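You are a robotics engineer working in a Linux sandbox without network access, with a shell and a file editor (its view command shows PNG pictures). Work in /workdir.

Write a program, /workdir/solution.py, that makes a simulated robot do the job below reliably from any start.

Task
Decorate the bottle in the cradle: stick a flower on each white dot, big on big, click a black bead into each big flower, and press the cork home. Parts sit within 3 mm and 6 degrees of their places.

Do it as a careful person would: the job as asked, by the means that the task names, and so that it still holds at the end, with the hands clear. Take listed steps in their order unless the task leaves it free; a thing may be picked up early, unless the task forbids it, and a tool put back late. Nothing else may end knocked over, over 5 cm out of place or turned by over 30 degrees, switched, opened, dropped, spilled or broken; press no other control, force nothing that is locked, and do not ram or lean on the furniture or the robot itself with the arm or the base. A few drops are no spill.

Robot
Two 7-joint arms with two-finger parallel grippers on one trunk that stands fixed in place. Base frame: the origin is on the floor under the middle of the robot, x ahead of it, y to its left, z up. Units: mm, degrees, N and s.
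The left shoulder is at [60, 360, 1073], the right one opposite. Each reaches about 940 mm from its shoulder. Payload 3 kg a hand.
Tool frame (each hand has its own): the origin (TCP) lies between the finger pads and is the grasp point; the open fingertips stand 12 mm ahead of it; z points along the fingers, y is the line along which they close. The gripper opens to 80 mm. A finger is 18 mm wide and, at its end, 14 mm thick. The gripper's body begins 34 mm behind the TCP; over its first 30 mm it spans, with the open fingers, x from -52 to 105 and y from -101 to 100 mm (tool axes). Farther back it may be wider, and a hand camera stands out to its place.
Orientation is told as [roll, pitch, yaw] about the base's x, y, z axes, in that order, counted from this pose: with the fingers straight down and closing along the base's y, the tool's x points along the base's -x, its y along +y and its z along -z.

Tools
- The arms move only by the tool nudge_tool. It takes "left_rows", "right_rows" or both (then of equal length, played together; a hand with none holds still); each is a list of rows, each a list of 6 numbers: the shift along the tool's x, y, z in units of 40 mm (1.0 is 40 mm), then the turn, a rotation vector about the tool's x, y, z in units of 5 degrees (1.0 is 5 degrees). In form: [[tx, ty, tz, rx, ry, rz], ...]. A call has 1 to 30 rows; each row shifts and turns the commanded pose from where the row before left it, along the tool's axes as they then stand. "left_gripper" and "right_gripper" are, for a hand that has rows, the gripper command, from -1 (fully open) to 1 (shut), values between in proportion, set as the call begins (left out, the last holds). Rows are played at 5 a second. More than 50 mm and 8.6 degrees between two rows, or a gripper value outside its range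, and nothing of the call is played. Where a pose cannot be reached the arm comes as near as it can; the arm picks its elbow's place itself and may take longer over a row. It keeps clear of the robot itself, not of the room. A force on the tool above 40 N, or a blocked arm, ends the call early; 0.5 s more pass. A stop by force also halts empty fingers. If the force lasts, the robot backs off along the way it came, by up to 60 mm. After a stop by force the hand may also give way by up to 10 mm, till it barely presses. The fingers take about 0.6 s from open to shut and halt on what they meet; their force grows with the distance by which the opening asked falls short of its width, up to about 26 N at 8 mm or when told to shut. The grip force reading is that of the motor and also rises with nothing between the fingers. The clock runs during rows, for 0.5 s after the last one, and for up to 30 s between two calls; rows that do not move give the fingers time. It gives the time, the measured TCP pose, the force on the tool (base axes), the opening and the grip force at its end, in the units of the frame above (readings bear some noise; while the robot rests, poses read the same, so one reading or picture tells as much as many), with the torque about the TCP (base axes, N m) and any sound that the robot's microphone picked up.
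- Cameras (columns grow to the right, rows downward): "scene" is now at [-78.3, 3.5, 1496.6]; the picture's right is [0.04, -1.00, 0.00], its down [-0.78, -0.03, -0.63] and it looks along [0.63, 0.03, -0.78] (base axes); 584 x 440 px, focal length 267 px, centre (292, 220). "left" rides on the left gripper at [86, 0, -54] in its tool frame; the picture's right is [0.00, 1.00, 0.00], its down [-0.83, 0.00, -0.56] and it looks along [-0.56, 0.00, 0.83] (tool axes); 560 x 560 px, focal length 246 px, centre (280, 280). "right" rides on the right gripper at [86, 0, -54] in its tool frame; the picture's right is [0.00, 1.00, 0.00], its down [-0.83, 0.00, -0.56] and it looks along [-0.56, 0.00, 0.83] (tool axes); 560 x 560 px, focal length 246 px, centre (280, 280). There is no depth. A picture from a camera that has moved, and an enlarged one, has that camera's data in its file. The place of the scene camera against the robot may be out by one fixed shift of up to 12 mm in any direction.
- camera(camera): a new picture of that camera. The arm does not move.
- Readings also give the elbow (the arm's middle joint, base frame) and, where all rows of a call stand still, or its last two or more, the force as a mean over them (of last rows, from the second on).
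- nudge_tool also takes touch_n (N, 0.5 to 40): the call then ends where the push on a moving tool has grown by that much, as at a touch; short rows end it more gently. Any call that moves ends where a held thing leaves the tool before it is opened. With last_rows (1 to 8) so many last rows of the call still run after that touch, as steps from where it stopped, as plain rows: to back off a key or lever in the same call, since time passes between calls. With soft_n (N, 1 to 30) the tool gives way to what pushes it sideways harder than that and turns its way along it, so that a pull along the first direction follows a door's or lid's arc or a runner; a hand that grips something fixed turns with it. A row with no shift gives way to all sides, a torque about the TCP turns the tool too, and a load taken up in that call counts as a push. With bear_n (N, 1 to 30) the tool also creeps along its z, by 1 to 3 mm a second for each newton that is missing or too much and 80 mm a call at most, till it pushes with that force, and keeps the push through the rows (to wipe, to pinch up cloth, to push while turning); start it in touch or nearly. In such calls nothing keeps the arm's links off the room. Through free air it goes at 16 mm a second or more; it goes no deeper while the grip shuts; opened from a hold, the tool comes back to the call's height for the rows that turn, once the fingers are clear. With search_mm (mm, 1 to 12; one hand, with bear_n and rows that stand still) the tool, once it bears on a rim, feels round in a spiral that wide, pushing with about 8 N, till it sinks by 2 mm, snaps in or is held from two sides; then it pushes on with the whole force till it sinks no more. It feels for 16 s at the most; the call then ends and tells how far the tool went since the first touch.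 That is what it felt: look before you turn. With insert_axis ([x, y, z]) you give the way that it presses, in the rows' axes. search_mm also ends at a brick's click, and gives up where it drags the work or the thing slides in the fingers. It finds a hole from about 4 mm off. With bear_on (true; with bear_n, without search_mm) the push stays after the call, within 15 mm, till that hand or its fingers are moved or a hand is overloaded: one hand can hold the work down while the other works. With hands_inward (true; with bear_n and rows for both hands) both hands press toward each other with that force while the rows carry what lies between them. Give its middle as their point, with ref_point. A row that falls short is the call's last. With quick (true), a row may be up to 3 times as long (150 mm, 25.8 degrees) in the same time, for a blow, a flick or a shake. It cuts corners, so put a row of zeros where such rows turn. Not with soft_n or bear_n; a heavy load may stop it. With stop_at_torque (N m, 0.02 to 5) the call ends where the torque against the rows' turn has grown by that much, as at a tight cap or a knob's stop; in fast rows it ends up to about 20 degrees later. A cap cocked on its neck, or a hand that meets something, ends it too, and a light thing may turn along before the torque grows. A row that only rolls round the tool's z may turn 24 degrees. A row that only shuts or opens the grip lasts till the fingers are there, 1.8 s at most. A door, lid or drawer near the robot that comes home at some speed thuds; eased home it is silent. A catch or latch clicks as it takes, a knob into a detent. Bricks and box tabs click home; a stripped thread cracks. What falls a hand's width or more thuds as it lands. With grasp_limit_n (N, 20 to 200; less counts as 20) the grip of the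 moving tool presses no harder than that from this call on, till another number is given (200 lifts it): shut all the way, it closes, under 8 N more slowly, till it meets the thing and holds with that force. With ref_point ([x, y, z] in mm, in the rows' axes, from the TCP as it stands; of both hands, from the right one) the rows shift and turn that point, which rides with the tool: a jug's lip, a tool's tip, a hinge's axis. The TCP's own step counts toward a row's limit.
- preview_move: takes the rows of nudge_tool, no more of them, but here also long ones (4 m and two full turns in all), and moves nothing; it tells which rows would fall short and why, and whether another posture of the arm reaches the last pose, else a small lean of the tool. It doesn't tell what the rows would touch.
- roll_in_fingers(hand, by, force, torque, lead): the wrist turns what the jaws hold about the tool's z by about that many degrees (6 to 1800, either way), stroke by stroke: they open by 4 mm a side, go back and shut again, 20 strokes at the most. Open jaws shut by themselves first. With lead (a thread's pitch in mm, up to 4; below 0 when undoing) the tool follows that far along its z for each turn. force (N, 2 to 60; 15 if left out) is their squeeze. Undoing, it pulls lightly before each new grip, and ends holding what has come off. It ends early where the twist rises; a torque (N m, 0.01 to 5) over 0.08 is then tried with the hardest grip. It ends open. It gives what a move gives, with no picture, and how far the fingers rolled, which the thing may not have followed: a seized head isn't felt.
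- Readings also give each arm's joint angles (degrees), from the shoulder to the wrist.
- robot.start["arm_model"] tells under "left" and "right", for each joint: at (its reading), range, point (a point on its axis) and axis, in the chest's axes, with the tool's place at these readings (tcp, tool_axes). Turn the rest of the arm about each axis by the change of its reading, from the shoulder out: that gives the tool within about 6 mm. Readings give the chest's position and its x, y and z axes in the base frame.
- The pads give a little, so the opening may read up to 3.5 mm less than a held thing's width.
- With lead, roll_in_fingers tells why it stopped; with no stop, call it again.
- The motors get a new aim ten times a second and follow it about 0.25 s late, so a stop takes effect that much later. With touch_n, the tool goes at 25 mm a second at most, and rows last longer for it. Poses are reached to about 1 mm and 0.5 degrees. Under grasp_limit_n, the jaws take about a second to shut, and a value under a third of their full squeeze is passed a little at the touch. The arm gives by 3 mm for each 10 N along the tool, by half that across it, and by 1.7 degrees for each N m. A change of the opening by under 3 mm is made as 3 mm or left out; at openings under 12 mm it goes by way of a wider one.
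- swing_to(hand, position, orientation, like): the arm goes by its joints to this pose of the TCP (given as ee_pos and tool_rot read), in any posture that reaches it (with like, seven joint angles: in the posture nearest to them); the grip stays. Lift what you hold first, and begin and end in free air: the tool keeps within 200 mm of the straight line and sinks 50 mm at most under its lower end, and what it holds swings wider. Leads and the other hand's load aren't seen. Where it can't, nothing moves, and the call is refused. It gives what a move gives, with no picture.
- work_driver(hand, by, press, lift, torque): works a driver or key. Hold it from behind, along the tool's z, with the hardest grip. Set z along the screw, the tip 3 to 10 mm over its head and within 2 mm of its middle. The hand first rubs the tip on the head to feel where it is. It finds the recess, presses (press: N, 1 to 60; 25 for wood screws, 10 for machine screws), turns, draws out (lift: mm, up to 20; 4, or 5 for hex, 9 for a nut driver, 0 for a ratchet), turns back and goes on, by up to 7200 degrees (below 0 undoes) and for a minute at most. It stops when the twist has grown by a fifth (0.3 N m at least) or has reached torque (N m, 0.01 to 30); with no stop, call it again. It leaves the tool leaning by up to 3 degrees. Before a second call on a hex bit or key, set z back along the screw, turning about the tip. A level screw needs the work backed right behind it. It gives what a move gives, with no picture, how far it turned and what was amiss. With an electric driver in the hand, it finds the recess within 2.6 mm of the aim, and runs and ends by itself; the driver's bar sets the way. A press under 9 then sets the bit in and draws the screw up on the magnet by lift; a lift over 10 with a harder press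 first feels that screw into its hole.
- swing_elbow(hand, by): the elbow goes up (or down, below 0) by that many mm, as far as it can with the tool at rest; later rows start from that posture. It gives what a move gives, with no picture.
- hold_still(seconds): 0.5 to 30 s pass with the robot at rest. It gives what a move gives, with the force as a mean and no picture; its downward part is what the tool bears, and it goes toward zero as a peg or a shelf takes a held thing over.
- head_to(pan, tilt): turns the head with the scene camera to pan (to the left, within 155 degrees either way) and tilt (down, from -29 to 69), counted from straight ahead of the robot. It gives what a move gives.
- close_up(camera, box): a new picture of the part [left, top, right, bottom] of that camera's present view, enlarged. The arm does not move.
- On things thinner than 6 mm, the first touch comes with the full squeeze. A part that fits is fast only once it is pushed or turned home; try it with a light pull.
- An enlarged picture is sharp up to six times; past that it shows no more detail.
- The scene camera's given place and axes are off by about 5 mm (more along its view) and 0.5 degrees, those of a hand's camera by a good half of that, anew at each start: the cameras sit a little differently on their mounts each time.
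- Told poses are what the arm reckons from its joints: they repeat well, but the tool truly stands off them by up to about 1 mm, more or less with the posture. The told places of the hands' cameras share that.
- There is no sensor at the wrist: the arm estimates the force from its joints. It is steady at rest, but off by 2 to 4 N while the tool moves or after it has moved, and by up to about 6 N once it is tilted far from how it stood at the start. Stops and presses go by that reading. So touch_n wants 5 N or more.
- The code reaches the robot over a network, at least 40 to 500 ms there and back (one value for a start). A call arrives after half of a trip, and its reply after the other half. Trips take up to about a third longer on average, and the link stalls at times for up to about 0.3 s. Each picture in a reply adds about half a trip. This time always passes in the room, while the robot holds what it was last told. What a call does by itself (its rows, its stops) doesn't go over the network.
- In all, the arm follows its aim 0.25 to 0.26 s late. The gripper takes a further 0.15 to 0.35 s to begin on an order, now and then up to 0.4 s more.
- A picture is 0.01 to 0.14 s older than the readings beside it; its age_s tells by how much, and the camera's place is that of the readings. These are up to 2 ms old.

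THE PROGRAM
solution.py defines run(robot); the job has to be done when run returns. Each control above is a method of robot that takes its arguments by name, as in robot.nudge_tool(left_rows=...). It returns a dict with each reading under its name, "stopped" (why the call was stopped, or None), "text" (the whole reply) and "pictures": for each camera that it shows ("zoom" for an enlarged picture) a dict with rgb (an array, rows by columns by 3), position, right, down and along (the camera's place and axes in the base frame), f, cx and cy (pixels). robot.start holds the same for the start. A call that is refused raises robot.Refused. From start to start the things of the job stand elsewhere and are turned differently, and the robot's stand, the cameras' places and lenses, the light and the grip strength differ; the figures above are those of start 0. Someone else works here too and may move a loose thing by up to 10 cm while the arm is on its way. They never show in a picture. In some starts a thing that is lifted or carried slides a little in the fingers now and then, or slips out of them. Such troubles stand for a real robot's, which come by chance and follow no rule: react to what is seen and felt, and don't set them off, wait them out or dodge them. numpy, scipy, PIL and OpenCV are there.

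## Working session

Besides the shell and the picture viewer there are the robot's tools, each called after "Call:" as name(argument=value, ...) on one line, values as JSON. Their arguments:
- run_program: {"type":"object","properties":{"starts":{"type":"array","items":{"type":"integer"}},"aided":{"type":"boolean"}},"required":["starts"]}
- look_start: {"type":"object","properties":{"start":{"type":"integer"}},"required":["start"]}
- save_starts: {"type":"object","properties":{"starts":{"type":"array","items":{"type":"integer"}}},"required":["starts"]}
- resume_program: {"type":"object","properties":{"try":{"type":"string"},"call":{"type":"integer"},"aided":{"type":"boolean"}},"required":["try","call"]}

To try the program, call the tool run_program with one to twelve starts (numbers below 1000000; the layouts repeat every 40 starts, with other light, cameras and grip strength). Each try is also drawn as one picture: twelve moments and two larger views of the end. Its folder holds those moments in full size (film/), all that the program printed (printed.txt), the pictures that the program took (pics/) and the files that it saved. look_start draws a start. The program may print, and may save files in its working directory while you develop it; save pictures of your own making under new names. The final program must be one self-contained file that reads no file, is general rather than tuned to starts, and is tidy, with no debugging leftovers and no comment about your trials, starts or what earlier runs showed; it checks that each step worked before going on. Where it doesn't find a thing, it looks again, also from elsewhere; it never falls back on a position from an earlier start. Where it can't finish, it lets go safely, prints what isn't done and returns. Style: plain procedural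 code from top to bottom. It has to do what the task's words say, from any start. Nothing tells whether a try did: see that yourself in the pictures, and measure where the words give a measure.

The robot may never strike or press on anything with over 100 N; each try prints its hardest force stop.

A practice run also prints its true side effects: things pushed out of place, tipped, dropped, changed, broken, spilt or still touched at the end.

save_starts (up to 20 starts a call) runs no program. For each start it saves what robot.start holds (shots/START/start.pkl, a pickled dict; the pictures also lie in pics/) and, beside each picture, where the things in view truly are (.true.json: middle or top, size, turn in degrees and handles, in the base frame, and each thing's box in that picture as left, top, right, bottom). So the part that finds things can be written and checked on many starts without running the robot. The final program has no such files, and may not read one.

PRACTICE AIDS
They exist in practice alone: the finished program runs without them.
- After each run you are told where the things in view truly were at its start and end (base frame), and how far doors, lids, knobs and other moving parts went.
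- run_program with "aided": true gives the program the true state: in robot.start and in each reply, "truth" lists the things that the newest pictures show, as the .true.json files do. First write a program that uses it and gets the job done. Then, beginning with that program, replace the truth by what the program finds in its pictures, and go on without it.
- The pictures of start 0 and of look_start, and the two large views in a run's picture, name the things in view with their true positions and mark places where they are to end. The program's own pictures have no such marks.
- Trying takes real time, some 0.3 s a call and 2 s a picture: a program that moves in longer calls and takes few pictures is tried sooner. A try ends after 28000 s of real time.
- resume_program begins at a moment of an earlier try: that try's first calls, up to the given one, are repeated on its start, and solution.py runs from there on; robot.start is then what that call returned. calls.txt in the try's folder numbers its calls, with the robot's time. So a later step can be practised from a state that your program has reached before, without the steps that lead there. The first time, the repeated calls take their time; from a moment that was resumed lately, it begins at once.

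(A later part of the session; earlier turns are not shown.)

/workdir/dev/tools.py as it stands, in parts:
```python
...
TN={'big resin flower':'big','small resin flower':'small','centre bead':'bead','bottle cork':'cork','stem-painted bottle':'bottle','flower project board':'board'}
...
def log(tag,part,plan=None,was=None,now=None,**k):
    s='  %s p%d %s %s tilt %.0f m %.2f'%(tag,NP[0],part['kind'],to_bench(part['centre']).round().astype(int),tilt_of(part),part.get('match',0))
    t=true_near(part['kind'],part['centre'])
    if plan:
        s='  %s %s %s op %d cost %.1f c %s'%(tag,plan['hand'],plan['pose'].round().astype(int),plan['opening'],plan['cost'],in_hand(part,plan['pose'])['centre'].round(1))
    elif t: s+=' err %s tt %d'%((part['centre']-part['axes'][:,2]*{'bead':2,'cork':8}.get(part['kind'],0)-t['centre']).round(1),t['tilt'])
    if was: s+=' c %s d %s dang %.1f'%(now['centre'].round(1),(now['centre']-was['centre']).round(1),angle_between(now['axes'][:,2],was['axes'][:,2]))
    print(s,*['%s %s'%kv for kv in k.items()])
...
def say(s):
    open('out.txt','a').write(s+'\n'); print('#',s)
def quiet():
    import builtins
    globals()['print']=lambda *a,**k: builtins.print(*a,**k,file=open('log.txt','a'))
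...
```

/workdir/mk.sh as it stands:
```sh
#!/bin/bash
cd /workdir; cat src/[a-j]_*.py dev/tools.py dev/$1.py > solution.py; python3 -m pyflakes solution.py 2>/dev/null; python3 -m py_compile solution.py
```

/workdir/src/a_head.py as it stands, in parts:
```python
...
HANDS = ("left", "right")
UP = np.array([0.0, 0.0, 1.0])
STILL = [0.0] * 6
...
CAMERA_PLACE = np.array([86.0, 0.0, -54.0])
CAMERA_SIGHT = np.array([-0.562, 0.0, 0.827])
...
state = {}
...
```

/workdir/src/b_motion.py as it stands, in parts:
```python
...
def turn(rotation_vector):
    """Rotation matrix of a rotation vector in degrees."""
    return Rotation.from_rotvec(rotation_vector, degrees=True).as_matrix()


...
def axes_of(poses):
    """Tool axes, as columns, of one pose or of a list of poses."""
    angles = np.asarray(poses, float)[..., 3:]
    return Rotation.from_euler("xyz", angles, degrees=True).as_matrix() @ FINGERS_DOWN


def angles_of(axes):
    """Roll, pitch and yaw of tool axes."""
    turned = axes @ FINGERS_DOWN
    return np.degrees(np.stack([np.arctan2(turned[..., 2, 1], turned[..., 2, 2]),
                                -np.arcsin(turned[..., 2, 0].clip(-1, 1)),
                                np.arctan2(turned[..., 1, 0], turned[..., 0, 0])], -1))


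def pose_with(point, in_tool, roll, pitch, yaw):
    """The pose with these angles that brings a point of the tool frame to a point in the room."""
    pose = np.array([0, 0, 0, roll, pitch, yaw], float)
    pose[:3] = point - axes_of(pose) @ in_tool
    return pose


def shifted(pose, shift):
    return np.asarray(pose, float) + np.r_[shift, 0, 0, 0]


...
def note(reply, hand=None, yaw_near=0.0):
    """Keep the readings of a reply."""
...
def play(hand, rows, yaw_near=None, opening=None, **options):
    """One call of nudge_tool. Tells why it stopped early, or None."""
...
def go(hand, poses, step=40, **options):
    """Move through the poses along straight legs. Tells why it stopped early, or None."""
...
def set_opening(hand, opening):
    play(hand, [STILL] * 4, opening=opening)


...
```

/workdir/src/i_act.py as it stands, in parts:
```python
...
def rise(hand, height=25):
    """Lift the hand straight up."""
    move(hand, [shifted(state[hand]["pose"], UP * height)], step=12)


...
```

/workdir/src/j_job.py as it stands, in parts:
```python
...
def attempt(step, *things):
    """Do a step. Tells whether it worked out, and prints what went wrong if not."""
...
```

Call:
run_program(starts=[31,1,15,24,13,38], aided=true)

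```text
start 31: the program ran to its end; ended at 2325 s after 1891 calls; force stops 0; side effects: none; picture: runs/036_start31/film.png
truly, at the start (base frame, mm): big resin flower middle [749.0, -48.0, 773.0], turned 169.0 degrees; big resin flower middle [837.0, -316.0, 764.0], turned -56.0 degrees; big resin flower middle [695.0, -259.0, 771.0], turned 81.0 degrees; small resin flower middle [848.0, -88.0, 774.0], turned 148.0 degrees; small resin flower middle [706.0, 115.0, 773.0], turned -33.0 degrees; small resin flower middle [685.0, 41.0, 764.0], turned 177.0 degrees; centre bead middle [686.0, 188.0, 766.0], turned 73.0 degrees; centre bead middle [767.0, 44.0, 775.0], turned 123.0 degrees; centre bead middle [793.0, 337.0, 766.0], turned 85.0 degrees; bottle cork middle [854.0, 276.0, 785.0], turned -180.0 degrees; stem-painted bottle middle [850.0, 57.0, 791.0], turned 0.0 degrees; flower project board middle [820.0, 30.0, 776.0], turned -90.0 degrees
truly, at the end (base frame, mm): big resin flower middle [832.0, 70.0, 817.0], turned 174.0 degrees; big resin flower middle [842.0, 22.0, 818.0], turned -29.0 degrees; big resin flower middle [873.0, 53.0, 817.0], turned 38.0 degrees; small resin flower middle [823.0, -14.0, 817.0], turned 152.0 degrees; small resin flower middle [708.0, 106.0, 773.0], turned -33.0 degrees; small resin flower middle [857.0, -26.0, 817.0], turned -179.0 degrees; centre bead middle [842.0, 22.0, 825.0], turned 138.0 degrees; centre bead middle [873.0, 53.0, 825.0], turned 135.0 degrees; centre bead middle [832.0, 70.0, 825.0], turned 144.0 degrees; bottle cork middle [852.0, 158.0, 791.0], turned 179.0 degrees; stem-painted bottle middle [851.0, 53.0, 791.0], turned -1.0 degrees; flower project board middle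 [822.0, 21.0, 776.0], turned -90.0 degrees; money plant middle [1061.0, -156.0, 842.0], turned -90.0 degrees; plant jar middle [1046.0, -143.0, 804.0], turned -90.0 degrees; test card middle [1020.0, 260.0, 760.0], turned -85.0 degrees; banding wheel plate middle [1170.0, 60.0, 809.0], turned to -0.0 degrees (shut 0.0, open 180.0)
truly, parts that move: banding wheel plate turns from 0 (shut) to 180 (open) degrees: -0 at the start, -0 to -0 on the way, -0 at the end; fan vanes turns from 0 (shut) to 180 (open) degrees: 0 at the start, 0 to 0 on the way, 0 at the end; fan speed dial turns from 0 (shut) to 120 (open) degrees: 0 at the start, 0 to 0 on the way, 0 at the end

start 1: the program ran to its end; ended at 1260 s after 1042 calls; force stops 0; side effects: none; picture: runs/036_start1/film.png
truly, at the start (base frame, mm): big resin flower middle [834.0, -159.0, 774.0], turned 113.0 degrees; big resin flower middle [722.0, -291.0, 773.0], turned 54.0 degrees; big resin flower middle [559.0, -139.0, 772.0], turned 41.0 degrees; small resin flower middle [511.0, -43.0, 773.0], turned -82.0 degrees; small resin flower middle [484.0, -86.0, 764.0], turned 109.0 degrees; small resin flower middle [641.0, -209.0, 773.0], turned 171.0 degrees; centre bead middle [555.0, -57.0, 775.0], turned -114.0 degrees; centre bead middle [489.0, 178.0, 775.0], turned -101.0 degrees; bottle cork middle [444.0, 199.0, 785.0], turned -135.0 degrees; fan vanes middle [751.0, 439.0, 959.0], turned to 0.0 degrees (shut 0.0, open 180.0); banding wheel plate middle [820.0, 269.0, 809.0], turned to -0.0 degrees (shut 0.0, open 180.0); test card middle [573.0, 304.0, 760.0], turned -40.0 degrees; banding wheel middle [820.0, 269.0, 777.0], turned -45.0 degrees; fan middle [724.0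, 484.0, 909.0], turned 31.0 degrees; fan speed dial middle [757.0, 429.0, 807.0], turned to 0.0 degrees (shut 0.0, open 120.0); stem-painted bottle middle [596.0, 41.0, 791.0], turned 45.0 degrees
truly, at the end (base frame, mm): big resin flower middle [606.0, 63.0, 817.0], turned 115.0 degrees; big resin flower middle [610.0, 18.0, 817.0], turned 56.0 degrees; big resin flower middle [566.0, 41.0, 817.0], turned 174.0 degrees; small resin flower middle [644.0, 33.0, 817.0], turned -82.0 degrees; small resin flower middle [623.0, -19.0, 817.0], turned 155.0 degrees; small resin flower middle [653.0, -2.0, 817.0], turned -172.0 degrees; centre bead middle [606.0, 63.0, 825.0], turned 100.0 degrees; centre bead middle [610.0, 18.0, 825.0], turned -101.0 degrees; centre bead middle [566.0, 41.0, 825.0], turned -171.0 degrees; bottle cork middle [516.0, 117.0, 791.0], turned -133.0 degrees; stem-painted bottle middle [591.0, 46.0, 791.0], turned 47.0 degrees; flower project board middle [598.0, -3.0, 776.0], turned -45.0 degrees; test card middle [573.0, 304.0, 760.0], turned -40.0 degrees; money plant middle [896.0, 38.0, 842.0], turned -45.0 degrees; plant jar middle [876.0, 38.0, 804.0], turned -45.0 degrees; banding wheel plate middle [820.0, 269.0, 809.0], turned to -0.0 degrees (shut 0.0, open 180.0)
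truly, parts that move: fan vanes turns from 0 (shut) to 180 (open) degrees: 0 at the start, 0 to 0 on the way, 0 at the end; banding wheel plate turns from 0 (shut) to 180 (open) degrees: -0 at the start, -0 to -0 on the way, -0 at the end; fan speed dial turns from 0 (shut) to 120 (open) degrees: 0 at the start, 0 to 0 on the way, 0 at the end; ink pad lid turns from 0 (shut) to 150 (open) degrees: -0 at the start, -0 to -0 on the way, -0 at the end

start 15: the program ran to its end; ended at 1447 s after 1186 calls; force stops 0; side effects: none; picture: runs/036_start15/film.png
truly, at the start (base frame, mm): big resin flower middle [617.0, -54.0, 773.0], turned -35.0 degrees; big resin flower middle [673.0, -268.0, 773.0], turned 118.0 degrees; big resin flower middle [455.0, -72.0, 773.0], turned -133.0 degrees; small resin flower middle [400.0, -5.0, 773.0], turned 144.0 degrees; small resin flower middle [522.0, -190.0, 768.0], turned 142.0 degrees; centre bead middle [436.0, -18.0, 775.0], turned 42.0 degrees; centre bead middle [498.0, -125.0, 775.0], turned -26.0 degrees; bottle cork middle [373.0, 199.0, 785.0], turned -134.0 degrees; fan vanes middle [680.0, 439.0, 959.0], turned to 0.0 degrees (shut 0.0, open 180.0); banding wheel plate middle [749.0, 269.0, 809.0], turned to -0.0 degrees (shut 0.0, open 180.0); banding wheel middle [749.0, 269.0, 777.0], turned -45.0 degrees; money plant middle [825.0, 39.0, 842.0], turned -45.0 degrees; test card middle [502.0, 304.0, 760.0], turned -40.0 degrees; fan speed dial middle [686.0, 429.0, 807.0], turned to 0.0 degrees (shut 0.0, open 120.0); stem-painted bottle middle [525.0, 41.0, 791.0], turned 45.0 degrees; fan middle [653.0, 484.0, 909.0], turned 31.0 degrees
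truly, at the end (base frame, mm): big resin flower middle [540.0, 58.0, 818.0], turned 7.0 degrees; big resin flower middle [543.0, 13.0, 818.0], turned 158.0 degrees; big resin flower middle [501.0, 35.0, 818.0], turned -130.0 degrees; small resin flower middle [590.0, -5.0, 818.0], turned 158.0 degrees; small resin flower middle [578.0, 31.0, 818.0], turned 153.0 degrees; small resin flower middle [557.0, -22.0, 818.0], turned -125.0 degrees; centre bead middle [501.0, 35.0, 825.0], turned -74.0 degrees; centre bead middle [540.0, 58.0, 825.0], turned 20.0 degrees; centre bead middle [543.0, 13.0, 825.0], turned -99.0 degrees; bottle cork middle [449.0, 112.0, 791.0], turned -133.0 degrees; stem-painted bottle middle [525.0, 42.0, 791.0], turned 47.0 degrees; flower project board middle [526.0, -1.0, 776.0], turned -45.0 degrees; money plant middle [825.0, 39.0, 842.0], turned -45.0 degrees; test card middle [502.0, 304.0, 760.0], turned -40.0 degrees; plant jar middle [805.0, 39.0, 804.0], turned -45.0 degrees; banding wheel plate middle [749.0, 269.0, 809.0], turned to -0.0 degrees (shut 0.0, open 180.0)
truly, parts that move: fan vanes turns from 0 (shut) to 180 (open) degrees: 0 at the start, 0 to 0 on the way, 0 at the end; banding wheel plate turns from 0 (shut) to 180 (open) degrees: -0 at the start, -0 to -0 on the way, -0 at the end; fan speed dial turns from 0 (shut) to 120 (open) degrees: 0 at the start, 0 to 0 on the way, 0 at the end; ink pad lid turns from 0 (shut) to 150 (open) degrees: -0 at the start, -0 to -0 on the way, -0 at the end

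start 24: the program ran to its end; ended at 2247 s after 1712 calls; force stops 0; side effects: none; picture: runs/036_start24/film.png
truly, at the start (base frame, mm): big resin flower middle [633.0, -155.0, 764.0], turned -21.0 degrees; big resin flower middle [583.0, 41.0, 774.0], turned -173.0 degrees; big resin flower middle [759.0, -91.0, 773.0], turned 60.0 degrees; small resin flower middle [587.0, 136.0, 773.0], turned -96.0 degrees; small resin flower middle [695.0, 75.0, 773.0], turned -150.0 degrees; small resin flower middle [712.0, -203.0, 764.0], turned 95.0 degrees; centre bead middle [562.0, 222.0, 775.0], turned -149.0 degrees; centre bead middle [710.0, 387.0, 775.0], turned -125.0 degrees; centre bead middle [543.0, 230.0, 768.0], turned 129.0 degrees; bottle cork middle [704.0, 426.0, 785.0], turned -180.0 degrees; stem-painted bottle middle [700.0, 207.0, 791.0], turned 0.0 degrees; flower project board middle [670.0, 180.0, 776.0], turned -90.0 degrees; test card middle [870.0, 410.0, 760.0], turned -85.0 degrees
truly, at the end (base frame, mm): big resin flower middle [696.0, 174.0, 817.0], turned -107.0 degrees; big resin flower middle [681.0, 218.0, 817.0], turned 168.0 degrees; big resin flower middle [725.0, 205.0, 817.0], turned 61.0 degrees; small resin flower middle [680.0, 137.0, 817.0], turned -65.0 degrees; small resin flower middle [731.0, 159.0, 817.0], turned -114.0 degrees; small resin flower middle [712.0, 126.0, 817.0], turned 78.0 degrees; centre bead middle [725.0, 205.0, 825.0], turned 95.0 degrees; centre bead middle [660.0, 365.0, 775.0], turned -75.0 degrees; centre bead middle [681.0, 218.0, 825.0], turned -93.0 degrees; bottle cork middle [700.0, 309.0, 791.0], turned -178.0 degrees; stem-painted bottle middle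 [703.0, 205.0, 791.0], turned 2.0 degrees; flower project board middle [672.0, 174.0, 776.0], turned -90.0 degrees; test card middle [870.0, 410.0, 760.0], turned -85.0 degrees; money plant middle [911.0, -6.0, 842.0], turned -90.0 degrees; plant jar middle [897.0, 7.0, 804.0], turned -90.0 degrees; banding wheel plate middle [1020.0, 210.0, 809.0], turned to -0.0 degrees (shut 0.0, open 180.0)
truly, parts that move: banding wheel plate turns from 0 (shut) to 180 (open) degrees: -0 at the start, -0 to -0 on the way, -0 at the end; fan vanes turns from 0 (shut) to 180 (open) degrees: 0 at the start, 0 to 0 on the way, 0 at the end; fan speed dial turns from 0 (shut) to 120 (open) degrees: 0 at the start, 0 to 0 on the way, 0 at the end

start 13: the program ran to its end; ended at 3281 s after 2163 calls; force stops 0; side effects: none; picture: runs/036_start13/film.png
truly, at the start (base frame, mm): big resin flower middle [537.0, 268.0, 773.0], turned -88.0 degrees; big resin flower middle [830.0, -122.0, 772.0], turned -88.0 degrees; big resin flower middle [724.0, -27.0, 775.0], turned -88.0 degrees; small resin flower middle [556.0, -85.0, 764.0], turned 47.0 degrees; small resin flower middle [717.0, -172.0, 773.0], turned 162.0 degrees; small resin flower middle [481.0, 4.0, 769.0], turned -116.0 degrees; centre bead middle [544.0, 36.0, 775.0], turned -173.0 degrees; centre bead middle [428.0, 103.0, 776.0], turned -120.0 degrees; centre bead middle [466.0, 192.0, 775.0], turned 75.0 degrees; bottle cork middle [444.0, 269.0, 785.0], turned -134.0 degrees; fan vanes middle [751.0, 510.0, 959.0], turned to 0.0 degrees (shut 0.0, open 180.0); test card middle [573.0, 375.0, 760.0], turned -40.0 degrees; fan middle [724.0, 555.0, 909.0], turned 31.0 degrees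; stem-painted bottle middle [596.0, 112.0, 791.0], turned 45.0 degrees; fan speed dial middle [757.0, 500.0, 807.0], turned to 0.0 degrees (shut 0.0, open 120.0); banding wheel plate middle [820.0, 340.0, 809.0], turned to -0.0 degrees (shut 0.0, open 180.0)
truly, at the end (base frame, mm): big resin flower middle [620.0, -43.0, 782.0], turned -142.0 degrees; big resin flower middle [617.0, 86.0, 817.0], turned -25.0 degrees; big resin flower middle [611.0, 128.0, 817.0], turned -53.0 degrees; small resin flower middle [629.0, 47.0, 817.0], turned 86.0 degrees; small resin flower middle [660.0, 64.0, 817.0], turned -159.0 degrees; small resin flower middle [649.0, 100.0, 817.0], turned -114.0 degrees; centre bead middle [611.0, 128.0, 825.0], turned 119.0 degrees; centre bead middle [625.0, -45.0, 777.0], turned -23.0 degrees; centre bead middle [617.0, 86.0, 825.0], turned 117.0 degrees; bottle cork middle [520.0, 182.0, 791.0], turned -132.0 degrees; stem-painted bottle middle [597.0, 112.0, 791.0], turned 48.0 degrees; flower project board middle [598.0, 69.0, 776.0], turned -45.0 degrees; test card middle [573.0, 375.0, 760.0], turned -40.0 degrees; money plant middle [896.0, 109.0, 842.0], turned -45.0 degrees; plant jar middle [876.0, 109.0, 804.0], turned -45.0 degrees; banding wheel plate middle [820.0, 340.0, 809.0], turned to -0.0 degrees (shut 0.0, open 180.0)
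truly, parts that move: fan vanes turns from 0 (shut) to 180 (open) degrees: 0 at the start, 0 to 0 on the way, 0 at the end; fan speed dial turns from 0 (shut) to 120 (open) degrees: 0 at the start, 0 to 0 on the way, 0 at the end; banding wheel plate turns from 0 (shut) to 180 (open) degrees: -0 at the start, -0 to -0 on the way, -0 at the end; ink pad lid turns from 0 (shut) to 150 (open) degrees: -0 at the start, -0 to -0 on the way, -0 at the end

start 38: the program ran to its end; ended at 1536 s after 1146 calls; force stops 0; side effects: none; picture: runs/036_start38/film.png
truly, at the start (base frame, mm): big resin flower middle [730.0, -151.0, 772.0], turned 141.0 degrees; big resin flower middle [445.0, -1.0, 773.0], turned -132.0 degrees; big resin flower middle [480.0, 43.0, 773.0], turned -36.0 degrees; small resin flower middle [660.0, -53.0, 775.0], turned 32.0 degrees; small resin flower middle [600.0, 3.0, 773.0], turned -63.0 degrees; small resin flower middle [579.0, -105.0, 773.0], turned 156.0 degrees; centre bead middle [407.0, 333.0, 775.0], turned -64.0 degrees; centre bead middle [428.0, 200.0, 775.0], turned -40.0 degrees; centre bead middle [481.0, -35.0, 775.0], turned -40.0 degrees; bottle cork middle [373.0, 269.0, 785.0], turned -134.0 degrees; test card middle [502.0, 375.0, 760.0], turned -40.0 degrees; stem-painted bottle middle [525.0, 112.0, 791.0], turned 45.0 degrees; fan vanes middle [680.0, 510.0, 959.0], turned to 0.0 degrees (shut 0.0, open 180.0); flower project board middle [523.0, 71.0, 776.0], turned -45.0 degrees; banding wheel plate middle [749.0, 340.0, 809.0], turned to -0.0 degrees (shut 0.0, open 180.0); fan middle [653.0, 554.0, 909.0], turned 31.0 degrees
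truly, at the end (base frame, mm): big resin flower middle [542.0, 86.0, 818.0], turned 147.0 degrees; big resin flower middle [540.0, 128.0, 818.0], turned -131.0 degrees; big resin flower middle [500.0, 109.0, 818.0], turned -34.0 degrees; small resin flower middle [554.0, 47.0, 818.0], turned 17.0 degrees; small resin flower middle [577.0, 100.0, 818.0], turned -30.0 degrees; small resin flower middle [586.0, 62.0, 818.0], turned -173.0 degrees; centre bead middle [500.0, 109.0, 825.0], turned -79.0 degrees; centre bead middle [540.0, 128.0, 825.0], turned 56.0 degrees; centre bead middle [542.0, 86.0, 825.0], turned -171.0 degrees; bottle cork middle [453.0, 188.0, 791.0], turned -136.0 degrees; stem-painted bottle middle [526.0, 114.0, 791.0], turned 44.0 degrees; flower project board middle [528.0, 69.0, 776.0], turned -45.0 degrees; money plant middle [825.0, 109.0, 842.0], turned -45.0 degrees; plant jar middle [805.0, 109.0, 804.0], turned -45.0 degrees; test card middle [502.0, 375.0, 760.0], turned -40.0 degrees; banding wheel plate middle [749.0, 340.0, 809.0], turned to -0.0 degrees (shut 0.0, open 180.0)
truly, parts that move: fan vanes turns from 0 (shut) to 180 (open) degrees: 0 at the start, 0 to 0 on the way, 0 at the end; banding wheel plate turns from 0 (shut) to 180 (open) degrees: -0 at the start, -0 to -0 on the way, -0 at the end; ink pad lid turns from 0 (shut) to 150 (open) degrees: -0 at the start, -0 to -0 on the way, -0 at the end; fan speed dial turns from 0 (shut) to 120 (open) degrees: 0 at the start, 0 to 0 on the way, 0 at the end
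```

```bash
cd /workdir; for d in runs/036*; do echo "== $d"; grep -v " t1 . ok p0 " $d/out.txt; done
```

```text
== runs/036_start1
small v-27 t1 r ok p15 u+1 slip -0.08 slid 5
big v22 t1 l LOOSE p0 u+1 slip 2.10 slid 6
off big [2.1 0.5] stuck False
big v24 t2 l ok p0 u+1 slip 0.16 slid 4
big v-9 t1 r ok p30 u-1 slip 0.03 slid 5
closer small 0.39
HOME 1111111111 tries [1, 2, 1, 1, 1, 1, 1, 1, 1, 1] real 1173
FINAL bi 1.3 z26 t0, bi 0.3 z26 t0, bi 1.3 z26 t0, sm 0.4 z26 t0, sm 1.2 z26 t0, sm 2.1 z26 t0, be 1.3 z34 t0, be 0.3 z34 t0, be 1.3 z34 t0, cork [-104.7   -0.     0. ] t90 y180
--- extra
! with_either_hand: the paint of the bottle is not in sight
! with_either_hand: the flower is not where it was
! with_either_hand: the paint of the bottle is not in sight
small v30 t1 l ok p15 u-1 slip 0.05 slid 2
small v11 t1 l LOOSE p0 u-1 slip 1.14 slid 3
pull [-0.4, -0.8, -0.8, -1.0, -1.7, -1.5]
bottle moved [ 0.4  0.3 -0.4]
FINAL bi 0.7 z26 t0, bi 1.2 z26 t0, bi 1.1 z26 t0, sm 1.2 z26 t0, sm 1.1 z26 t0, sm 1.6 z26 t0, be 0.7 z34 t0, be 1.2 z34 t0, be 1.1 z34 t0, cork [-103.3    0.8    0. ] t90 y180
== runs/036_start13
small v-26 t1 r ok p15 u+1 slip 0.05 slid 3
big v-8 t1 l LOOSE p-30 u+1 slip 2.31 slid 5
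big v-9 t2 l LOOSE p-30 u+1 slip 1.30 slid 5
big v-10 t3 l LOOSE p-30 u+1 slip 1.10 slid 7
off big [ 3.2 -0.4] stuck False
big v-9 t4 l ok p-30 u+1 slip 0.04 slid 7
! fill: the hole of the flower is not where it was
closer big 0.00
gone big 0.00
! fill: the flower did not stay on the middle of its dot
big v-24 t3 l ok p0 u+1 slip 0.02 slid 5
! fill: the fingers did not get round the bead
closer big 0.00
gone big 0.00
! fill: the fingers did not get round the bead
big v-23 t5 l ok p0 u+1 slip 0.11 slid 4
! fill: the fingers did not get round the bead
closer big 0.00
gone big 0.00
! fill: the fingers did not get round the bead
shifted big [ 1.  -0.4]
! fill: the fingers did not get round the bead
big v-23 t8 r ok p0 u+1 slip 0.26 slid 2
big v-8 t5 r LOOSE p-15 u-1 slip 1.09 slid 3
big v-7 t6 r ok p-15 u-1 slip 0.05 slid 4
! fill: the bead cannot be gripped where it lies
closer big 0.00
gone big 0.00
HOME 0111111101 tries [8, 1, 6, 1, 1, 1, 1, 1, 4, 1] real 2943
FINAL bi 86.2 z-9 t130, bi 2.0 z26 t0, bi 1.4 z26 t0, sm 1.2 z26 t0, sm 1.3 z26 t0, sm 1.4 z26 t0, be 1.4 z34 t0, be 88.8 z-14 t130, be 2.0 z34 t0, cork [-104.7   -0.     0. ] t90 y180
--- extra
big v22 t1 l LOOSE p15 u-1 slip 1.06 slid 1
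big v-5 t6 l ok p15 u-1 slip -0.08 slid 2
small v30 t1 l LOOSE p15 u-1 slip 1.41 slid 1
pull [-1.1, -1.0, -0.9, -1.0, -0.1, -0.4]
bottle moved [ 0.5 -0.3 -0.1]
small v-22 t1 r ok p15 u+1 slip 0.11 slid 3
FINAL bi 91.8 z-9 t130, bi 1.6 z26 t0, bi 2.0 z26 t0, sm 1.4 z26 t0, sm 1.9 z26 t0, sm 1.4 z26 t0, be 2.0 z34 t0, be 93.4 z-14 t130, be 1.6 z34 t0, cork [-104.1    0.5    0. ] t90 y180
== runs/036_start15
small v-23 t1 r ok p15 u+1 slip 0.02 slid 4
big v24 t1 l LOOSE p0 u+1 slip 1.25 slid 5
big v25 t2 l ok p0 u+1 slip 0.06 slid 3
! fill: the left hand cannot bring the bead to its place
big v-7 t1 l ok p45 u-1 slip -0.07 slid 6
shifted small [ 3.2 -1.4]
off small [ 3.6 -0.1] stuck False
small v-25 t2 l ok p-15 u+1 slip -0.12 slid 4
closer small 0.40
big v-24 t1 l LOOSE p0 u+1 slip 1.45 slid 4
big v-21 t2 l ok p-15 u-1 slip -0.13 slid 5
HOME 1111111111 tries [2, 2, 1, 1, 2, 1, 1, 2, 1, 1] real 1336
FINAL bi 0.7 z26 t0, bi 1.7 z26 t0, bi 0.9 z26 t0, sm 0.1 z26 t0, sm 0.7 z26 t0, sm 2.3 z26 t0, be 0.9 z34 t0, be 0.7 z34 t0, be 1.7 z34 t0, cork [-103.9    0.7    0. ] t90 y180
--- extra
! with_either_hand: the flower is not where it was
big v27 t2 l LOOSE p15 u-1 slip 1.67 slid 1
closer small 0.40
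off small [-0.4  2.9] stuck True
big v-5 t1 l ok p15 u-1 slip -0.02 slid 2
small v30 t1 l ok p15 u-1 slip 0.12 slid 4
small v-24 t2 l ok p0 u-1 slip -0.16 slid 4
pull [-2.6, -3.1, -3.0, -2.7, -2.8, -3.3]
bottle moved [ 1.2 -0.6  0.7]
small v-24 t1 r ok p15 u+1 slip 0.00 slid 4
FINAL bi 1.4 z27 t0, bi 1.8 z27 t0, bi 1.5 z27 t0, sm 1.6 z27 t0, sm 0.9 z27 t0, sm 0.8 z27 t0, be 1.5 z34 t0, be 1.4 z34 t0, be 1.8 z34 t0, cork [-103.3   -0.6    0. ] t90 y180
== runs/036_start24
big v25 t1 l LOOSE p0 u-1 slip 3.56 slid 2
off big [-3.4 -2.5] stuck False
big v25 t2 l ok p0 u-1 slip 0.19 slid 3
small v-22 t1 l ok p15 u+1 slip -0.10 slid 4
small v21 t1 r ok p-30 u+1 slip -1.24 slid 0
off small [ 2.7 -1.5] stuck True
small v12 t2 l LOOSE p0 u-1 slip 1.61 slid 1
small v12 t3 l ok p0 u-1 slip 0.04 slid 2
big v25 t1 l ok p-15 u-1 slip 0.22 slid 3
! fill: the bead cannot be gripped where it lies
! fill: the bead cannot be gripped where it lies
! fill: the bead cannot be gripped where it lies
! fill: the bead cannot be gripped where it lies
! fill: the bead cannot be gripped where it lies
! fill: the bead cannot be gripped where it lies
! fill: the bead cannot be gripped where it lies
! fill: the bead cannot be gripped where it lies
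! fill: the bead cannot be gripped where it lies
! fill: the bead cannot be gripped where it lies
big v-19 t1 r ok p45 u-1 slip -0.14 slid 5
shifted big [0.9 0.5]
! fill: the paint of the bottle is not in sight
! fill: the paint of the bottle is not in sight
! fill: the paint of the bottle is not in sight
! fill: the paint of the bottle is not in sight
! fill: the paint of the bottle is not in sight
! fill: the paint of the bottle is not in sight
! fill: the paint of the bottle is not in sight
HOME 0111111011 tries [8, 1, 1, 1, 1, 3, 1, 8, 3, 1] real 2040
FINAL bi 1.7 z26 t0, bi 0.5 z26 t0, bi 2.3 z26 t0, sm 0.8 z26 t0, sm 1.4 z26 t0, sm 1.8 z26 t0, be 2.3 z34 t0, be 150.4 z-16 t90, be 0.5 z34 t0, cork [-104.   -1.    0.] t90 y180
--- extra
! with_either_hand: the paint of the bottle is not in sight
! with_either_hand: the flower is not where it was
big v-8 t1 l ok p15 u-1 slip -0.11 slid 2
small v27 t1 l ok p-15 u-1 slip 0.06 slid 3
small v8 t3 l ok p0 u-1 slip 0.16 slid 6
pull [-0.5, -1.6, -1.6, -1.8, -1.0, -0.9]
pull [-2.0, -3.3, -6.1, -6.4, -6.6, -6.8]
bottle moved [ 0.1 -0.9  0. ]
small v-25 t1 l ok p15 u+1 slip -0.08 slid 5
FINAL bi 1.2 z26 t0, bi 0.5 z26 t0, bi 1.7 z26 t0, sm 0.7 z26 t0, sm 1.0 z26 t0, sm 2.2 z26 t0, be 1.7 z34 t0, be 147.9 z-16 t90, be 0.5 z34 t0, cork [-104.     0.6    0. ] t90 y180
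== runs/036_start31
big v-26 t1 l LOOSE p-30 u-1 slip 1.85 slid 1
closer big 0.23
gone big 0.07
big v-22 t2 l ok p30 u-1 slip -0.07 slid 2
! fill: the left hand cannot bring the big flower to its place
! fill: the left hand cannot bring the big flower to its place
big v23 t3 l ok p45 u-1 slip -0.12 slid 4
! fill: the right hand cannot bring the big flower to its place
big v-9 t2 l ok p-30 u-1 slip 0.33 slid 6
! fill: the right hand cannot bring the small flower to its place
! fill: the left hand cannot bring the small flower to its place
! fill: the left hand cannot bring the small flower to its place
! fill: the right hand cannot bring the small flower to its place
! fill: the flower did not stay on the middle of its dot
off small [-2.2  0.8] stuck False
small v25 t6 l LOOSE p45 u-1 slip 1.25 slid 6
small v25 t7 l LOOSE p45 u-1 slip 1.12 slid 6
off small [-1. -2.] stuck False
! fill: the left hand cannot bring the small flower to its place
small v-28 t1 r LOOSE p45 u+1 slip 2.63 slid 6
off small [ 4.1 -0.4] stuck False
small v-28 t2 r ok p45 u+1 slip 0.32 slid 4
small v5 t1 r LOOSE p-30 u-1 slip 0.55 slid 4
small v5 t2 r ok p30 u-1 slip -0.00 slid 5
big v23 t1 l ok p30 u+1 slip 0.03 slid 2
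big v-9 t1 r ok p45 u-1 slip 0.01 slid 3
big v-21 t1 r ok p45 u-1 slip 0.02 slid 6
HOME 1110111111 tries [1, 1, 1, 8, 2, 2, 1, 1, 1, 1] real 2143
FINAL bi 1.1 z26 t0, bi 1.5 z27 t0, bi 1.4 z26 t0, sm 2.0 z26 t0, sm 129.3 z-18 t0, sm 0.7 z26 t0, be 1.5 z34 t0, be 1.4 z34 t0, be 1.1 z34 t0, cork [-104.    -0.6    0. ] t90 y180
--- extra
big v-22 t1 l LOOSE p45 u-1 slip 2.57 slid 1
off big [-1.9  2.4] stuck False
big v24 t1 l ok p45 u-1 slip 0.29 slid 2
off big [-1.7  2.3] stuck False
! with_either_hand: the paint of the bottle is not in sight
off big [-1.6  2.2] stuck False
small v-28 t2 l ok p45 u-1 slip 0.12 slid 3
off big [-1.5  2.3] stuck False
small v6 t2 l ok p45 u-1 slip 0.12 slid 6
off big [-1.5  2.2] stuck False
pull [-1.8, -1.5, -2.2, -2.0, -3.0, -3.0]
off big [-2.   2.2] stuck False
bottle moved [ 0.1 -1.1 -0.1]
small v-27 t1 r LOOSE p30 u+1 slip 1.05 slid 6
off big [-2.   2.3] stuck False
FINAL bi 3.3 z26 t0, bi 1.2 z27 t0, bi 1.3 z26 t0, sm 1.4 z26 t0, sm 127.5 z-18 t0, sm 1.0 z26 t0, be 1.2 z34 t0, be 1.3 z34 t0, be 3.3 z34 t0, cork [-105.    -0.8    0. ] t90 y180
== runs/036_start38
small v-28 t1 r ok p15 u+1 slip -0.07 slid 5
! fill: the flower is not where it was
small v8 t2 l LOOSE p30 u+1 slip 1.59 slid 5
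shifted small [-1.3  0.5]
closer small 0.40
small v26 t2 l ok p15 u+1 slip 0.02 slid 3
small v7 t3 l ok p0 u-1 slip 0.21 slid 5
big v-8 t1 l ok p-15 u+1 slip 0.03 slid 3
closer small 0.39
big v-20 t1 l ok p-15 u-1 slip 0.05 slid 4
HOME 1111111111 tries [1, 1, 1, 2, 1, 3, 1, 1, 1, 1] real 1369
FINAL bi 0.7 z27 t0, bi 1.6 z27 t0, bi 0.9 z27 t0, sm 0.8 z27 t0, sm 1.2 z27 t0, sm 1.4 z27 t0, be 0.9 z34 t0, be 1.6 z34 t0, be 0.7 z34 t0, cork [-104.7    1.     0. ] t90 y180
--- extra
! with_either_hand: the flower is not where it was
big v25 t1 l LOOSE p15 u-1 slip 3.31 slid -0
big v-7 t1 l ok p15 u-1 slip -0.11 slid 1
small v27 t2 l ok p15 u-1 slip -0.09 slid 2
off big [-0.3 -2.1] stuck False
small v-26 t1 l LOOSE p0 u-1 slip 1.93 slid 2
off big [-0.3 -2.2] stuck False
small v9 t3 l ok p0 u-1 slip 0.20 slid 3
off big [ 0.  -2.1] stuck False
pull [0.1, 0.1, 0.2, 0.0, -0.3, -0.1]
closer small 0.39
bottle moved [ 0.5 -0.5  0.2]
off big [ 0.4 -2.2] stuck False
FINAL bi 0.7 z27 t0, bi 3.5 z27 t0, bi 0.6 z27 t0, sm 1.3 z27 t0, sm 1.2 z27 t0, sm 1.4 z27 t0, be 0.6 z34 t0, be 3.5 z34 t0, be 0.7 z34 t0, cork [-103.9   -1.1    0. ] t90 y180
```

```bash
cd /workdir; ls runs/036_start38 | grep -v "^d_" ; head -3 runs/036_start38/calls.txt | cut -c1-200; for s in 38 13 15 31 1 24; do echo "== $s"; python3 - <<EOF
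import re
L=open('runs/036_start$s/calls.txt').read().splitlines()
print(len(L))
EOF
done; sed -n 1040,1046p runs/036_start38/calls.txt | cut -c1-260; cat runs/036*/out.txt | awk '/--- extra/{x=1} /^HOME/{x=0} {print}' | grep -cE " ok | LOOSE "; for d in runs/036*; do sed '/--- extra/,$d' $d/out.txt | grep -E " ok | LOOSE " | awk '{k=$5" "$7; c[k]++} END{for(k in c) printf "%s:%d ",k,c[k]; print ""}'; done
```

```text
calls.txt
film
film.png
log.txt
out.txt
pics
printed.txt
solution.py
1 0.1 s preview_move
2 2.8 s nudge_tool
3 3.0 s preview_move
== 38
1146
== 13
2163
== 15
1186
== 31
1891
== 1
1042
== 24
1712
1040 1417.5 s close_up
1041 1418.9 s nudge_tool
1042 1419.1 s close_up
1043 1420.5 s nudge_tool
1044 1420.7 s close_up
1045 1422.5 s nudge_tool
1046 1422.7 s close_up
105
LOOSE u+1:1 ok u-1:6 ok u+1:3 
LOOSE u+1:3 ok u-1:6 LOOSE u-1:1 ok u+1:6 
LOOSE u+1:2 ok u-1:7 ok u+1:3 
ok u-1:7 LOOSE u-1:2 ok u+1:2 
LOOSE u+1:1 ok u-1:6 LOOSE u-1:4 ok u+1:2 
LOOSE u+1:1 ok u-1:6 ok u+1:4 
```

```bash
cd /workdir; cat >> dev/tools.py <<'EOF'
def tilt_test():
    robot=state['robot']
    for h in HANDS: attempt(park,h)
    def snap():
        T=[(TN.get(t['name']),t) for t in robot.camera(camera='scene')['truth']]
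        return [t for n,t in T if n=='bottle'][0],[(n,np.array(t['centre'])) for n,t in T if n in('big','small')]
    b,F=snap(); A=turn(UP*(b['yaw']-90)); c=np.array(b['centre'])
    before=[(n,(p-c)@A) for n,p in F]
    pivot=c+A@[102,0,-15]; grip=c+A@[-84,0,0]; v=A[:,1]
    yaw=b['yaw']-90; base=axes_of([0,0,0,0,0,yaw])
    def pose(t):
        a=angles_of(turn(v*(t-25))@base); return np.r_[pivot+turn(v*t)@(grip-pivot),a]
    h='left'
    go(h,[shifted(state[h]['pose'],UP*0),shifted(pose(0),UP*180)],opening=60); go(h,[shifted(pose(0),UP*40)]); go(h,[pose(0)],step=8)
    play(h,[STILL]*6,opening=0)
    st=go(h,[pose(t) for t in range(5,71,5)],step=10)
    robot.hold_still(seconds=3)
    st2=go(h,[pose(t) for t in range(65,-1,-5)],step=10)
    set_opening(h,60); rise(h,120); attempt(park,h)
    b,F=snap(); A=turn(UP*(b['yaw']-90)); c=np.array(b['centre'])
    after=np.array([(p-c)@A for n,p in F])
    say('TILT %s %s '%(st,st2)+', '.join('%s v%.0f %s'%(n,p[1],'HELD' if np.linalg.norm(after-p,axis=1).min()<3.5 else 'fell') for n,p in before if p[2]>20))
EOF
cat > dev/ex22.py <<'EOF'
def run(robot):
    state.clear(); state.update(robot=robot, loose=[], seats=[], snapped=False, slid=0)
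    for hand in HANDS: state[hand] = {"pose": np.zeros(6), "mount": np.zeros(9), "held": None}
    note(robot.hold_still(seconds=0.5)); quiet()
    tilt_test()
EOF
./mk.sh ex22
cat > callof.py <<'EOF'
import sys,re
d='runs/'+sys.argv[1]; tag=sys.argv[2] if len(sys.argv)>2 else '# HOME'
L=open(d+'/log.txt').read().split(tag)[0]
n=int(re.findall(r'check p(\d+)',L)[-1])
C=[l.split() for l in open(d+'/calls.txt') if l.split()[-1] in('close_up','camera')]
print(d,n,C[n-1])
EOF
for s in 38 13 15 31 1; do python3 callof.py 036_start$s; done
```

```text
runs/036_start38 239 ['917', '1283.0', 's', 'close_up']
runs/036_start13 518 ['1969', '3026.7', 's', 'close_up']
runs/036_start15 251 ['989', '1238.7', 's', 'close_up']
runs/036_start31 340 ['1715', '2129.5', 's', 'close_up']
runs/036_start1 230 ['864', '1069.4', 's', 'close_up']
```

Call:
resume_program(try="036_start38", call=917, aided=true)

```text
start 38: the program crashed; ended at 1290 s after 4 calls; force stops 0; side effects: none; picture: runs/037_start38/film.png
truly, at the start (base frame, mm): big resin flower middle [730.0, -151.0, 772.0], turned 141.0 degrees; big resin flower middle [445.0, -1.0, 773.0], turned -132.0 degrees; big resin flower middle [480.0, 43.0, 773.0], turned -36.0 degrees; small resin flower middle [660.0, -53.0, 775.0], turned 32.0 degrees; small resin flower middle [600.0, 3.0, 773.0], turned -63.0 degrees; small resin flower middle [579.0, -105.0, 773.0], turned 156.0 degrees; centre bead middle [407.0, 333.0, 775.0], turned -64.0 degrees; centre bead middle [428.0, 200.0, 775.0], turned -40.0 degrees; centre bead middle [481.0, -35.0, 775.0], turned -40.0 degrees; bottle cork middle [373.0, 269.0, 785.0], turned -134.0 degrees; test card middle [502.0, 375.0, 760.0], turned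 -40.0 degrees; stem-painted bottle middle [525.0, 112.0, 791.0], turned 45.0 degrees; fan vanes middle [680.0, 510.0, 959.0], turned to 0.0 degrees (shut 0.0, open 180.0); flower project board middle [523.0, 71.0, 776.0], turned -45.0 degrees; banding wheel plate middle [749.0, 340.0, 809.0], turned to -0.0 degrees (shut 0.0, open 180.0); fan middle [653.0, 554.0, 909.0], turned 31.0 degrees
truly, at the end (base frame, mm): big resin flower middle [545.0, 80.0, 818.0], turned 146.0 degrees; big resin flower middle [544.0, 124.0, 818.0], turned -132.0 degrees; big resin flower middle [504.0, 104.0, 818.0], turned -34.0 degrees; small resin flower middle [557.0, 43.0, 818.0], turned 29.0 degrees; small resin flower middle [580.0, 94.0, 818.0], turned -31.0 degrees; small resin flower middle [589.0, 56.0, 818.0], turned -173.0 degrees; centre bead middle [504.0, 104.0, 825.0], turned -80.0 degrees; centre bead middle [544.0, 124.0, 825.0], turned 55.0 degrees; centre bead middle [545.0, 80.0, 825.0], turned -172.0 degrees; bottle cork middle [457.0, 184.0, 791.0], turned -136.0 degrees; rubber stamp middle [360.0, 714.0, 856.0], turned -35.0 degrees; fan vanes middle [680.0, 510.0, 959.0], turned to 0.0 degrees (shut 0.0, open 180.0); test card middle [502.0, 375.0, 760.0], turned -40.0 degrees; fan middle [653.0, 554.0, 909.0], turned 31.0 degrees; ink pad lid middle [278.0, 802.0, 835.0], turned to -0.0 degrees (shut 0.0, open 150.0); ink pad middle [278.0, 802.0, 826.0], turned -45.0 degrees
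truly, parts that move: fan vanes turns from 0 (shut) to 180 (open) degrees: 0 at the start, 0 to 0 on the way, 0 at the end; banding wheel plate turns from 0 (shut) to 180 (open) degrees: -0 at the start, -0 to -0 on the way, -0 at the end; ink pad lid turns from 0 (shut) to 150 (open) degrees: -0 at the start, -0 to -0 on the way, -0 at the end; fan speed dial turns from 0 (shut) to 120 (open) degrees: 0 at the start, 0 to 0 on the way, 0 at the end
Traceback (most recent call last):
  File "solution.py", line 2065, in run
    tilt_test()
    ~~~~~~~~~^^
  File "solution.py", line 2045, in tilt_test
    b,F=snap(); A=turn(UP*(b['yaw']-90)); c=np.array(b['centre'])
        ~~~~^^
  File "solution.py", line 2044, in snap
    return [t for n,t in T if n=='bottle'][0],[(n,np.array(t['centre'])) for n,t in T if n in('big','small')]
           ~~~~~~~~~~~~~~~~~~~~~~~~~~~~~~~^^^
IndexError: list index out of range
```

```bash
cd /workdir; ls runs | tail -2; cat runs/037*/out.txt runs/037*/log.txt runs/037*/printed.txt | tail
```

```text
036_start38
037_start38
  File "solution.py", line 2065, in run
    tilt_test()
    ~~~~~~~~~^^
  File "solution.py", line 2045, in tilt_test
    b,F=snap(); A=turn(UP*(b['yaw']-90)); c=np.array(b['centre'])
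        ~~~~^^
  File "solution.py", line 2044, in snap
    return [t for n,t in T if n=='bottle'][0],[(n,np.array(t['centre'])) for n,t in T if n in('big','small')]
           ~~~~~~~~~~~~~~~~~~~~~~~~~~~~~~~^^^
IndexError: list index out of rangecat: 'runs/037*/out.txt': No such file or directory
cat: 'runs/037*/log.txt': No such file or directory
```

```bash
cd /workdir; python3 - <<'EOF'
s=open('dev/tools.py').read()
s=s[:s.index('def tilt_test')]+'''def tilt_test():
    robot=state['robot']; h='left'
    def parse(tr):
        T=[(TN.get(t['name']),t) for t in tr]
        return [t for n,t in T if n=='bottle'][0],[(n,np.array(t['centre'])) for n,t in T if n in('big','small')]
    b,F=parse(TR); A=turn(UP*(b['yaw']-90)); c=np.array(b['centre'])
    for s in HANDS: attempt(park,s)
    before=[(n,(p-c)@A) for n,p in F]
    pivot=c+A@[102,0,-15]; grip=c+A@[-84,0,0]; v=A[:,1]
    yaw=b['yaw']-90; base=axes_of([0,0,0,0,0,yaw])
    def pose(t):
        a=angles_of(turn(v*(t-25))@base); return np.r_[pivot+turn(v*t)@(grip-pivot),a]
    go(h,[shifted(pose(0),UP*180)],opening=60); go(h,[shifted(pose(0),UP*40)]); go(h,[pose(0)],step=8)
    play(h,[STILL]*6,opening=0)
    st=go(h,[pose(t) for t in range(5,66,5)],step=10)
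    robot.hold_still(seconds=3)
    tl=[t['tilt'] for t in robot.camera(camera='scene')['truth'] if TN.get(t['name']) in('bottle','big','small')]
    st2=go(h,[pose(t) for t in range(60,-1,-5)],step=10)
    set_opening(h,60); rise(h,120)
    go(h,[pose_with(c,CAMERA_PLACE+CAMERA_SIGHT*230,0,-30,yaw)],opening=80)
    b,F=parse(robot.camera(camera=h)['truth']); A=turn(UP*(b['yaw']-90)); c=np.array(b['centre'])
    after=np.array([(p-c)@A for n,p in F]).reshape(-1,3)
    say('TILT %s %s %s '%(st,st2,tl)+', '.join('%s v%.0f %s'%(n,p[1],'HELD' if np.linalg.norm(after-p,axis=1).min(initial=99)<3.5 else 'fell') for n,p in before if p[2]>20))
'''
open('dev/tools.py','w').write(s)
s=open('dev/ex22.py').read().replace("    note(robot.hold","    TR[:]=robot.start['truth']\n    note(robot.hold")
open('dev/ex22.py','w').write(s)
EOF
./mk.sh ex22
```

```text
(no output)
```

Call:
resume_program(try="036_start38", call=917, aided=true)

```text
start 38: the program ran to its end; ended at 1316 s after 16 calls; force stops 0; side effects: none; picture: runs/038_start38/film.png
truly, at the start (base frame, mm): big resin flower middle [730.0, -151.0, 772.0], turned 141.0 degrees; big resin flower middle [445.0, -1.0, 773.0], turned -132.0 degrees; big resin flower middle [480.0, 43.0, 773.0], turned -36.0 degrees; small resin flower middle [660.0, -53.0, 775.0], turned 32.0 degrees; small resin flower middle [600.0, 3.0, 773.0], turned -63.0 degrees; small resin flower middle [579.0, -105.0, 773.0], turned 156.0 degrees; centre bead middle [407.0, 333.0, 775.0], turned -64.0 degrees; centre bead middle [428.0, 200.0, 775.0], turned -40.0 degrees; centre bead middle [481.0, -35.0, 775.0], turned -40.0 degrees; bottle cork middle [373.0, 269.0, 785.0], turned -134.0 degrees; test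 card middle [502.0, 375.0, 760.0], turned -40.0 degrees; stem-painted bottle middle [525.0, 112.0, 791.0], turned 45.0 degrees; fan vanes middle [680.0, 510.0, 959.0], turned to 0.0 degrees (shut 0.0, open 180.0); flower project board middle [523.0, 71.0, 776.0], turned -45.0 degrees; banding wheel plate middle [749.0, 340.0, 809.0], turned to -0.0 degrees (shut 0.0, open 180.0); fan middle [653.0, 554.0, 909.0], turned 31.0 degrees
truly, at the end (base frame, mm): big resin flower middle [545.0, 82.0, 818.0], turned 147.0 degrees; big resin flower middle [543.0, 126.0, 818.0], turned -131.0 degrees; big resin flower middle [503.0, 106.0, 818.0], turned -34.0 degrees; small resin flower middle [556.0, 45.0, 818.0], turned 30.0 degrees; small resin flower middle [579.0, 96.0, 818.0], turned -31.0 degrees; small resin flower middle [588.0, 58.0, 818.0], turned -173.0 degrees; centre bead middle [503.0, 106.0, 825.0], turned -79.0 degrees; centre bead middle [543.0, 126.0, 825.0], turned 56.0 degrees; centre bead middle [545.0, 82.0, 825.0], turned -171.0 degrees; bottle cork middle [455.0, 185.0, 791.0], turned -136.0 degrees; stem-painted bottle middle [528.0, 110.0, 791.0], turned 44.0 degrees; flower project board middle [529.0, 68.0, 776.0], turned -45.0 degrees; test card middle [502.0, 375.0, 760.0], turned -40.0 degrees; banding wheel plate middle [749.0, 340.0, 809.0], turned to -0.0 degrees (shut 0.0, open 180.0); banding wheel middle [749.0, 340.0, 777.0], turned -45.0 degrees; money plant middle [825.0, 109.0, 842.0], turned -45.0 degrees
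truly, parts that move: fan vanes turns from 0 (shut) to 180 (open) degrees: 0 at the start, 0 to 0 on the way, 0 at the end; banding wheel plate turns from 0 (shut) to 180 (open) degrees: -0 at the start, -0 to -0 on the way, -0 at the end; ink pad lid turns from 0 (shut) to 150 (open) degrees: -0 at the start, -0 to -0 on the way, -0 at the end
```

```bash
cd /workdir; ls runs | tail -2; cat runs/038*/out.txt runs/038*/log.txt runs/038*/printed.txt | tail
```

```text
037_start38
038_start38
TILT None None [16, 16, 16, 16, 16, 16, 74] big v-8 HELD, big v22 HELD, big v-21 HELD, small v-25 HELD, small v27 HELD, small v7 HELD
# TILT None None [16, 16, 16, 16, 16, 16, 74] big v-8 HELD, big v22 HELD, big v-21 HELD, small v-25 HELD, small v27 HELD, small v7 HELD
```

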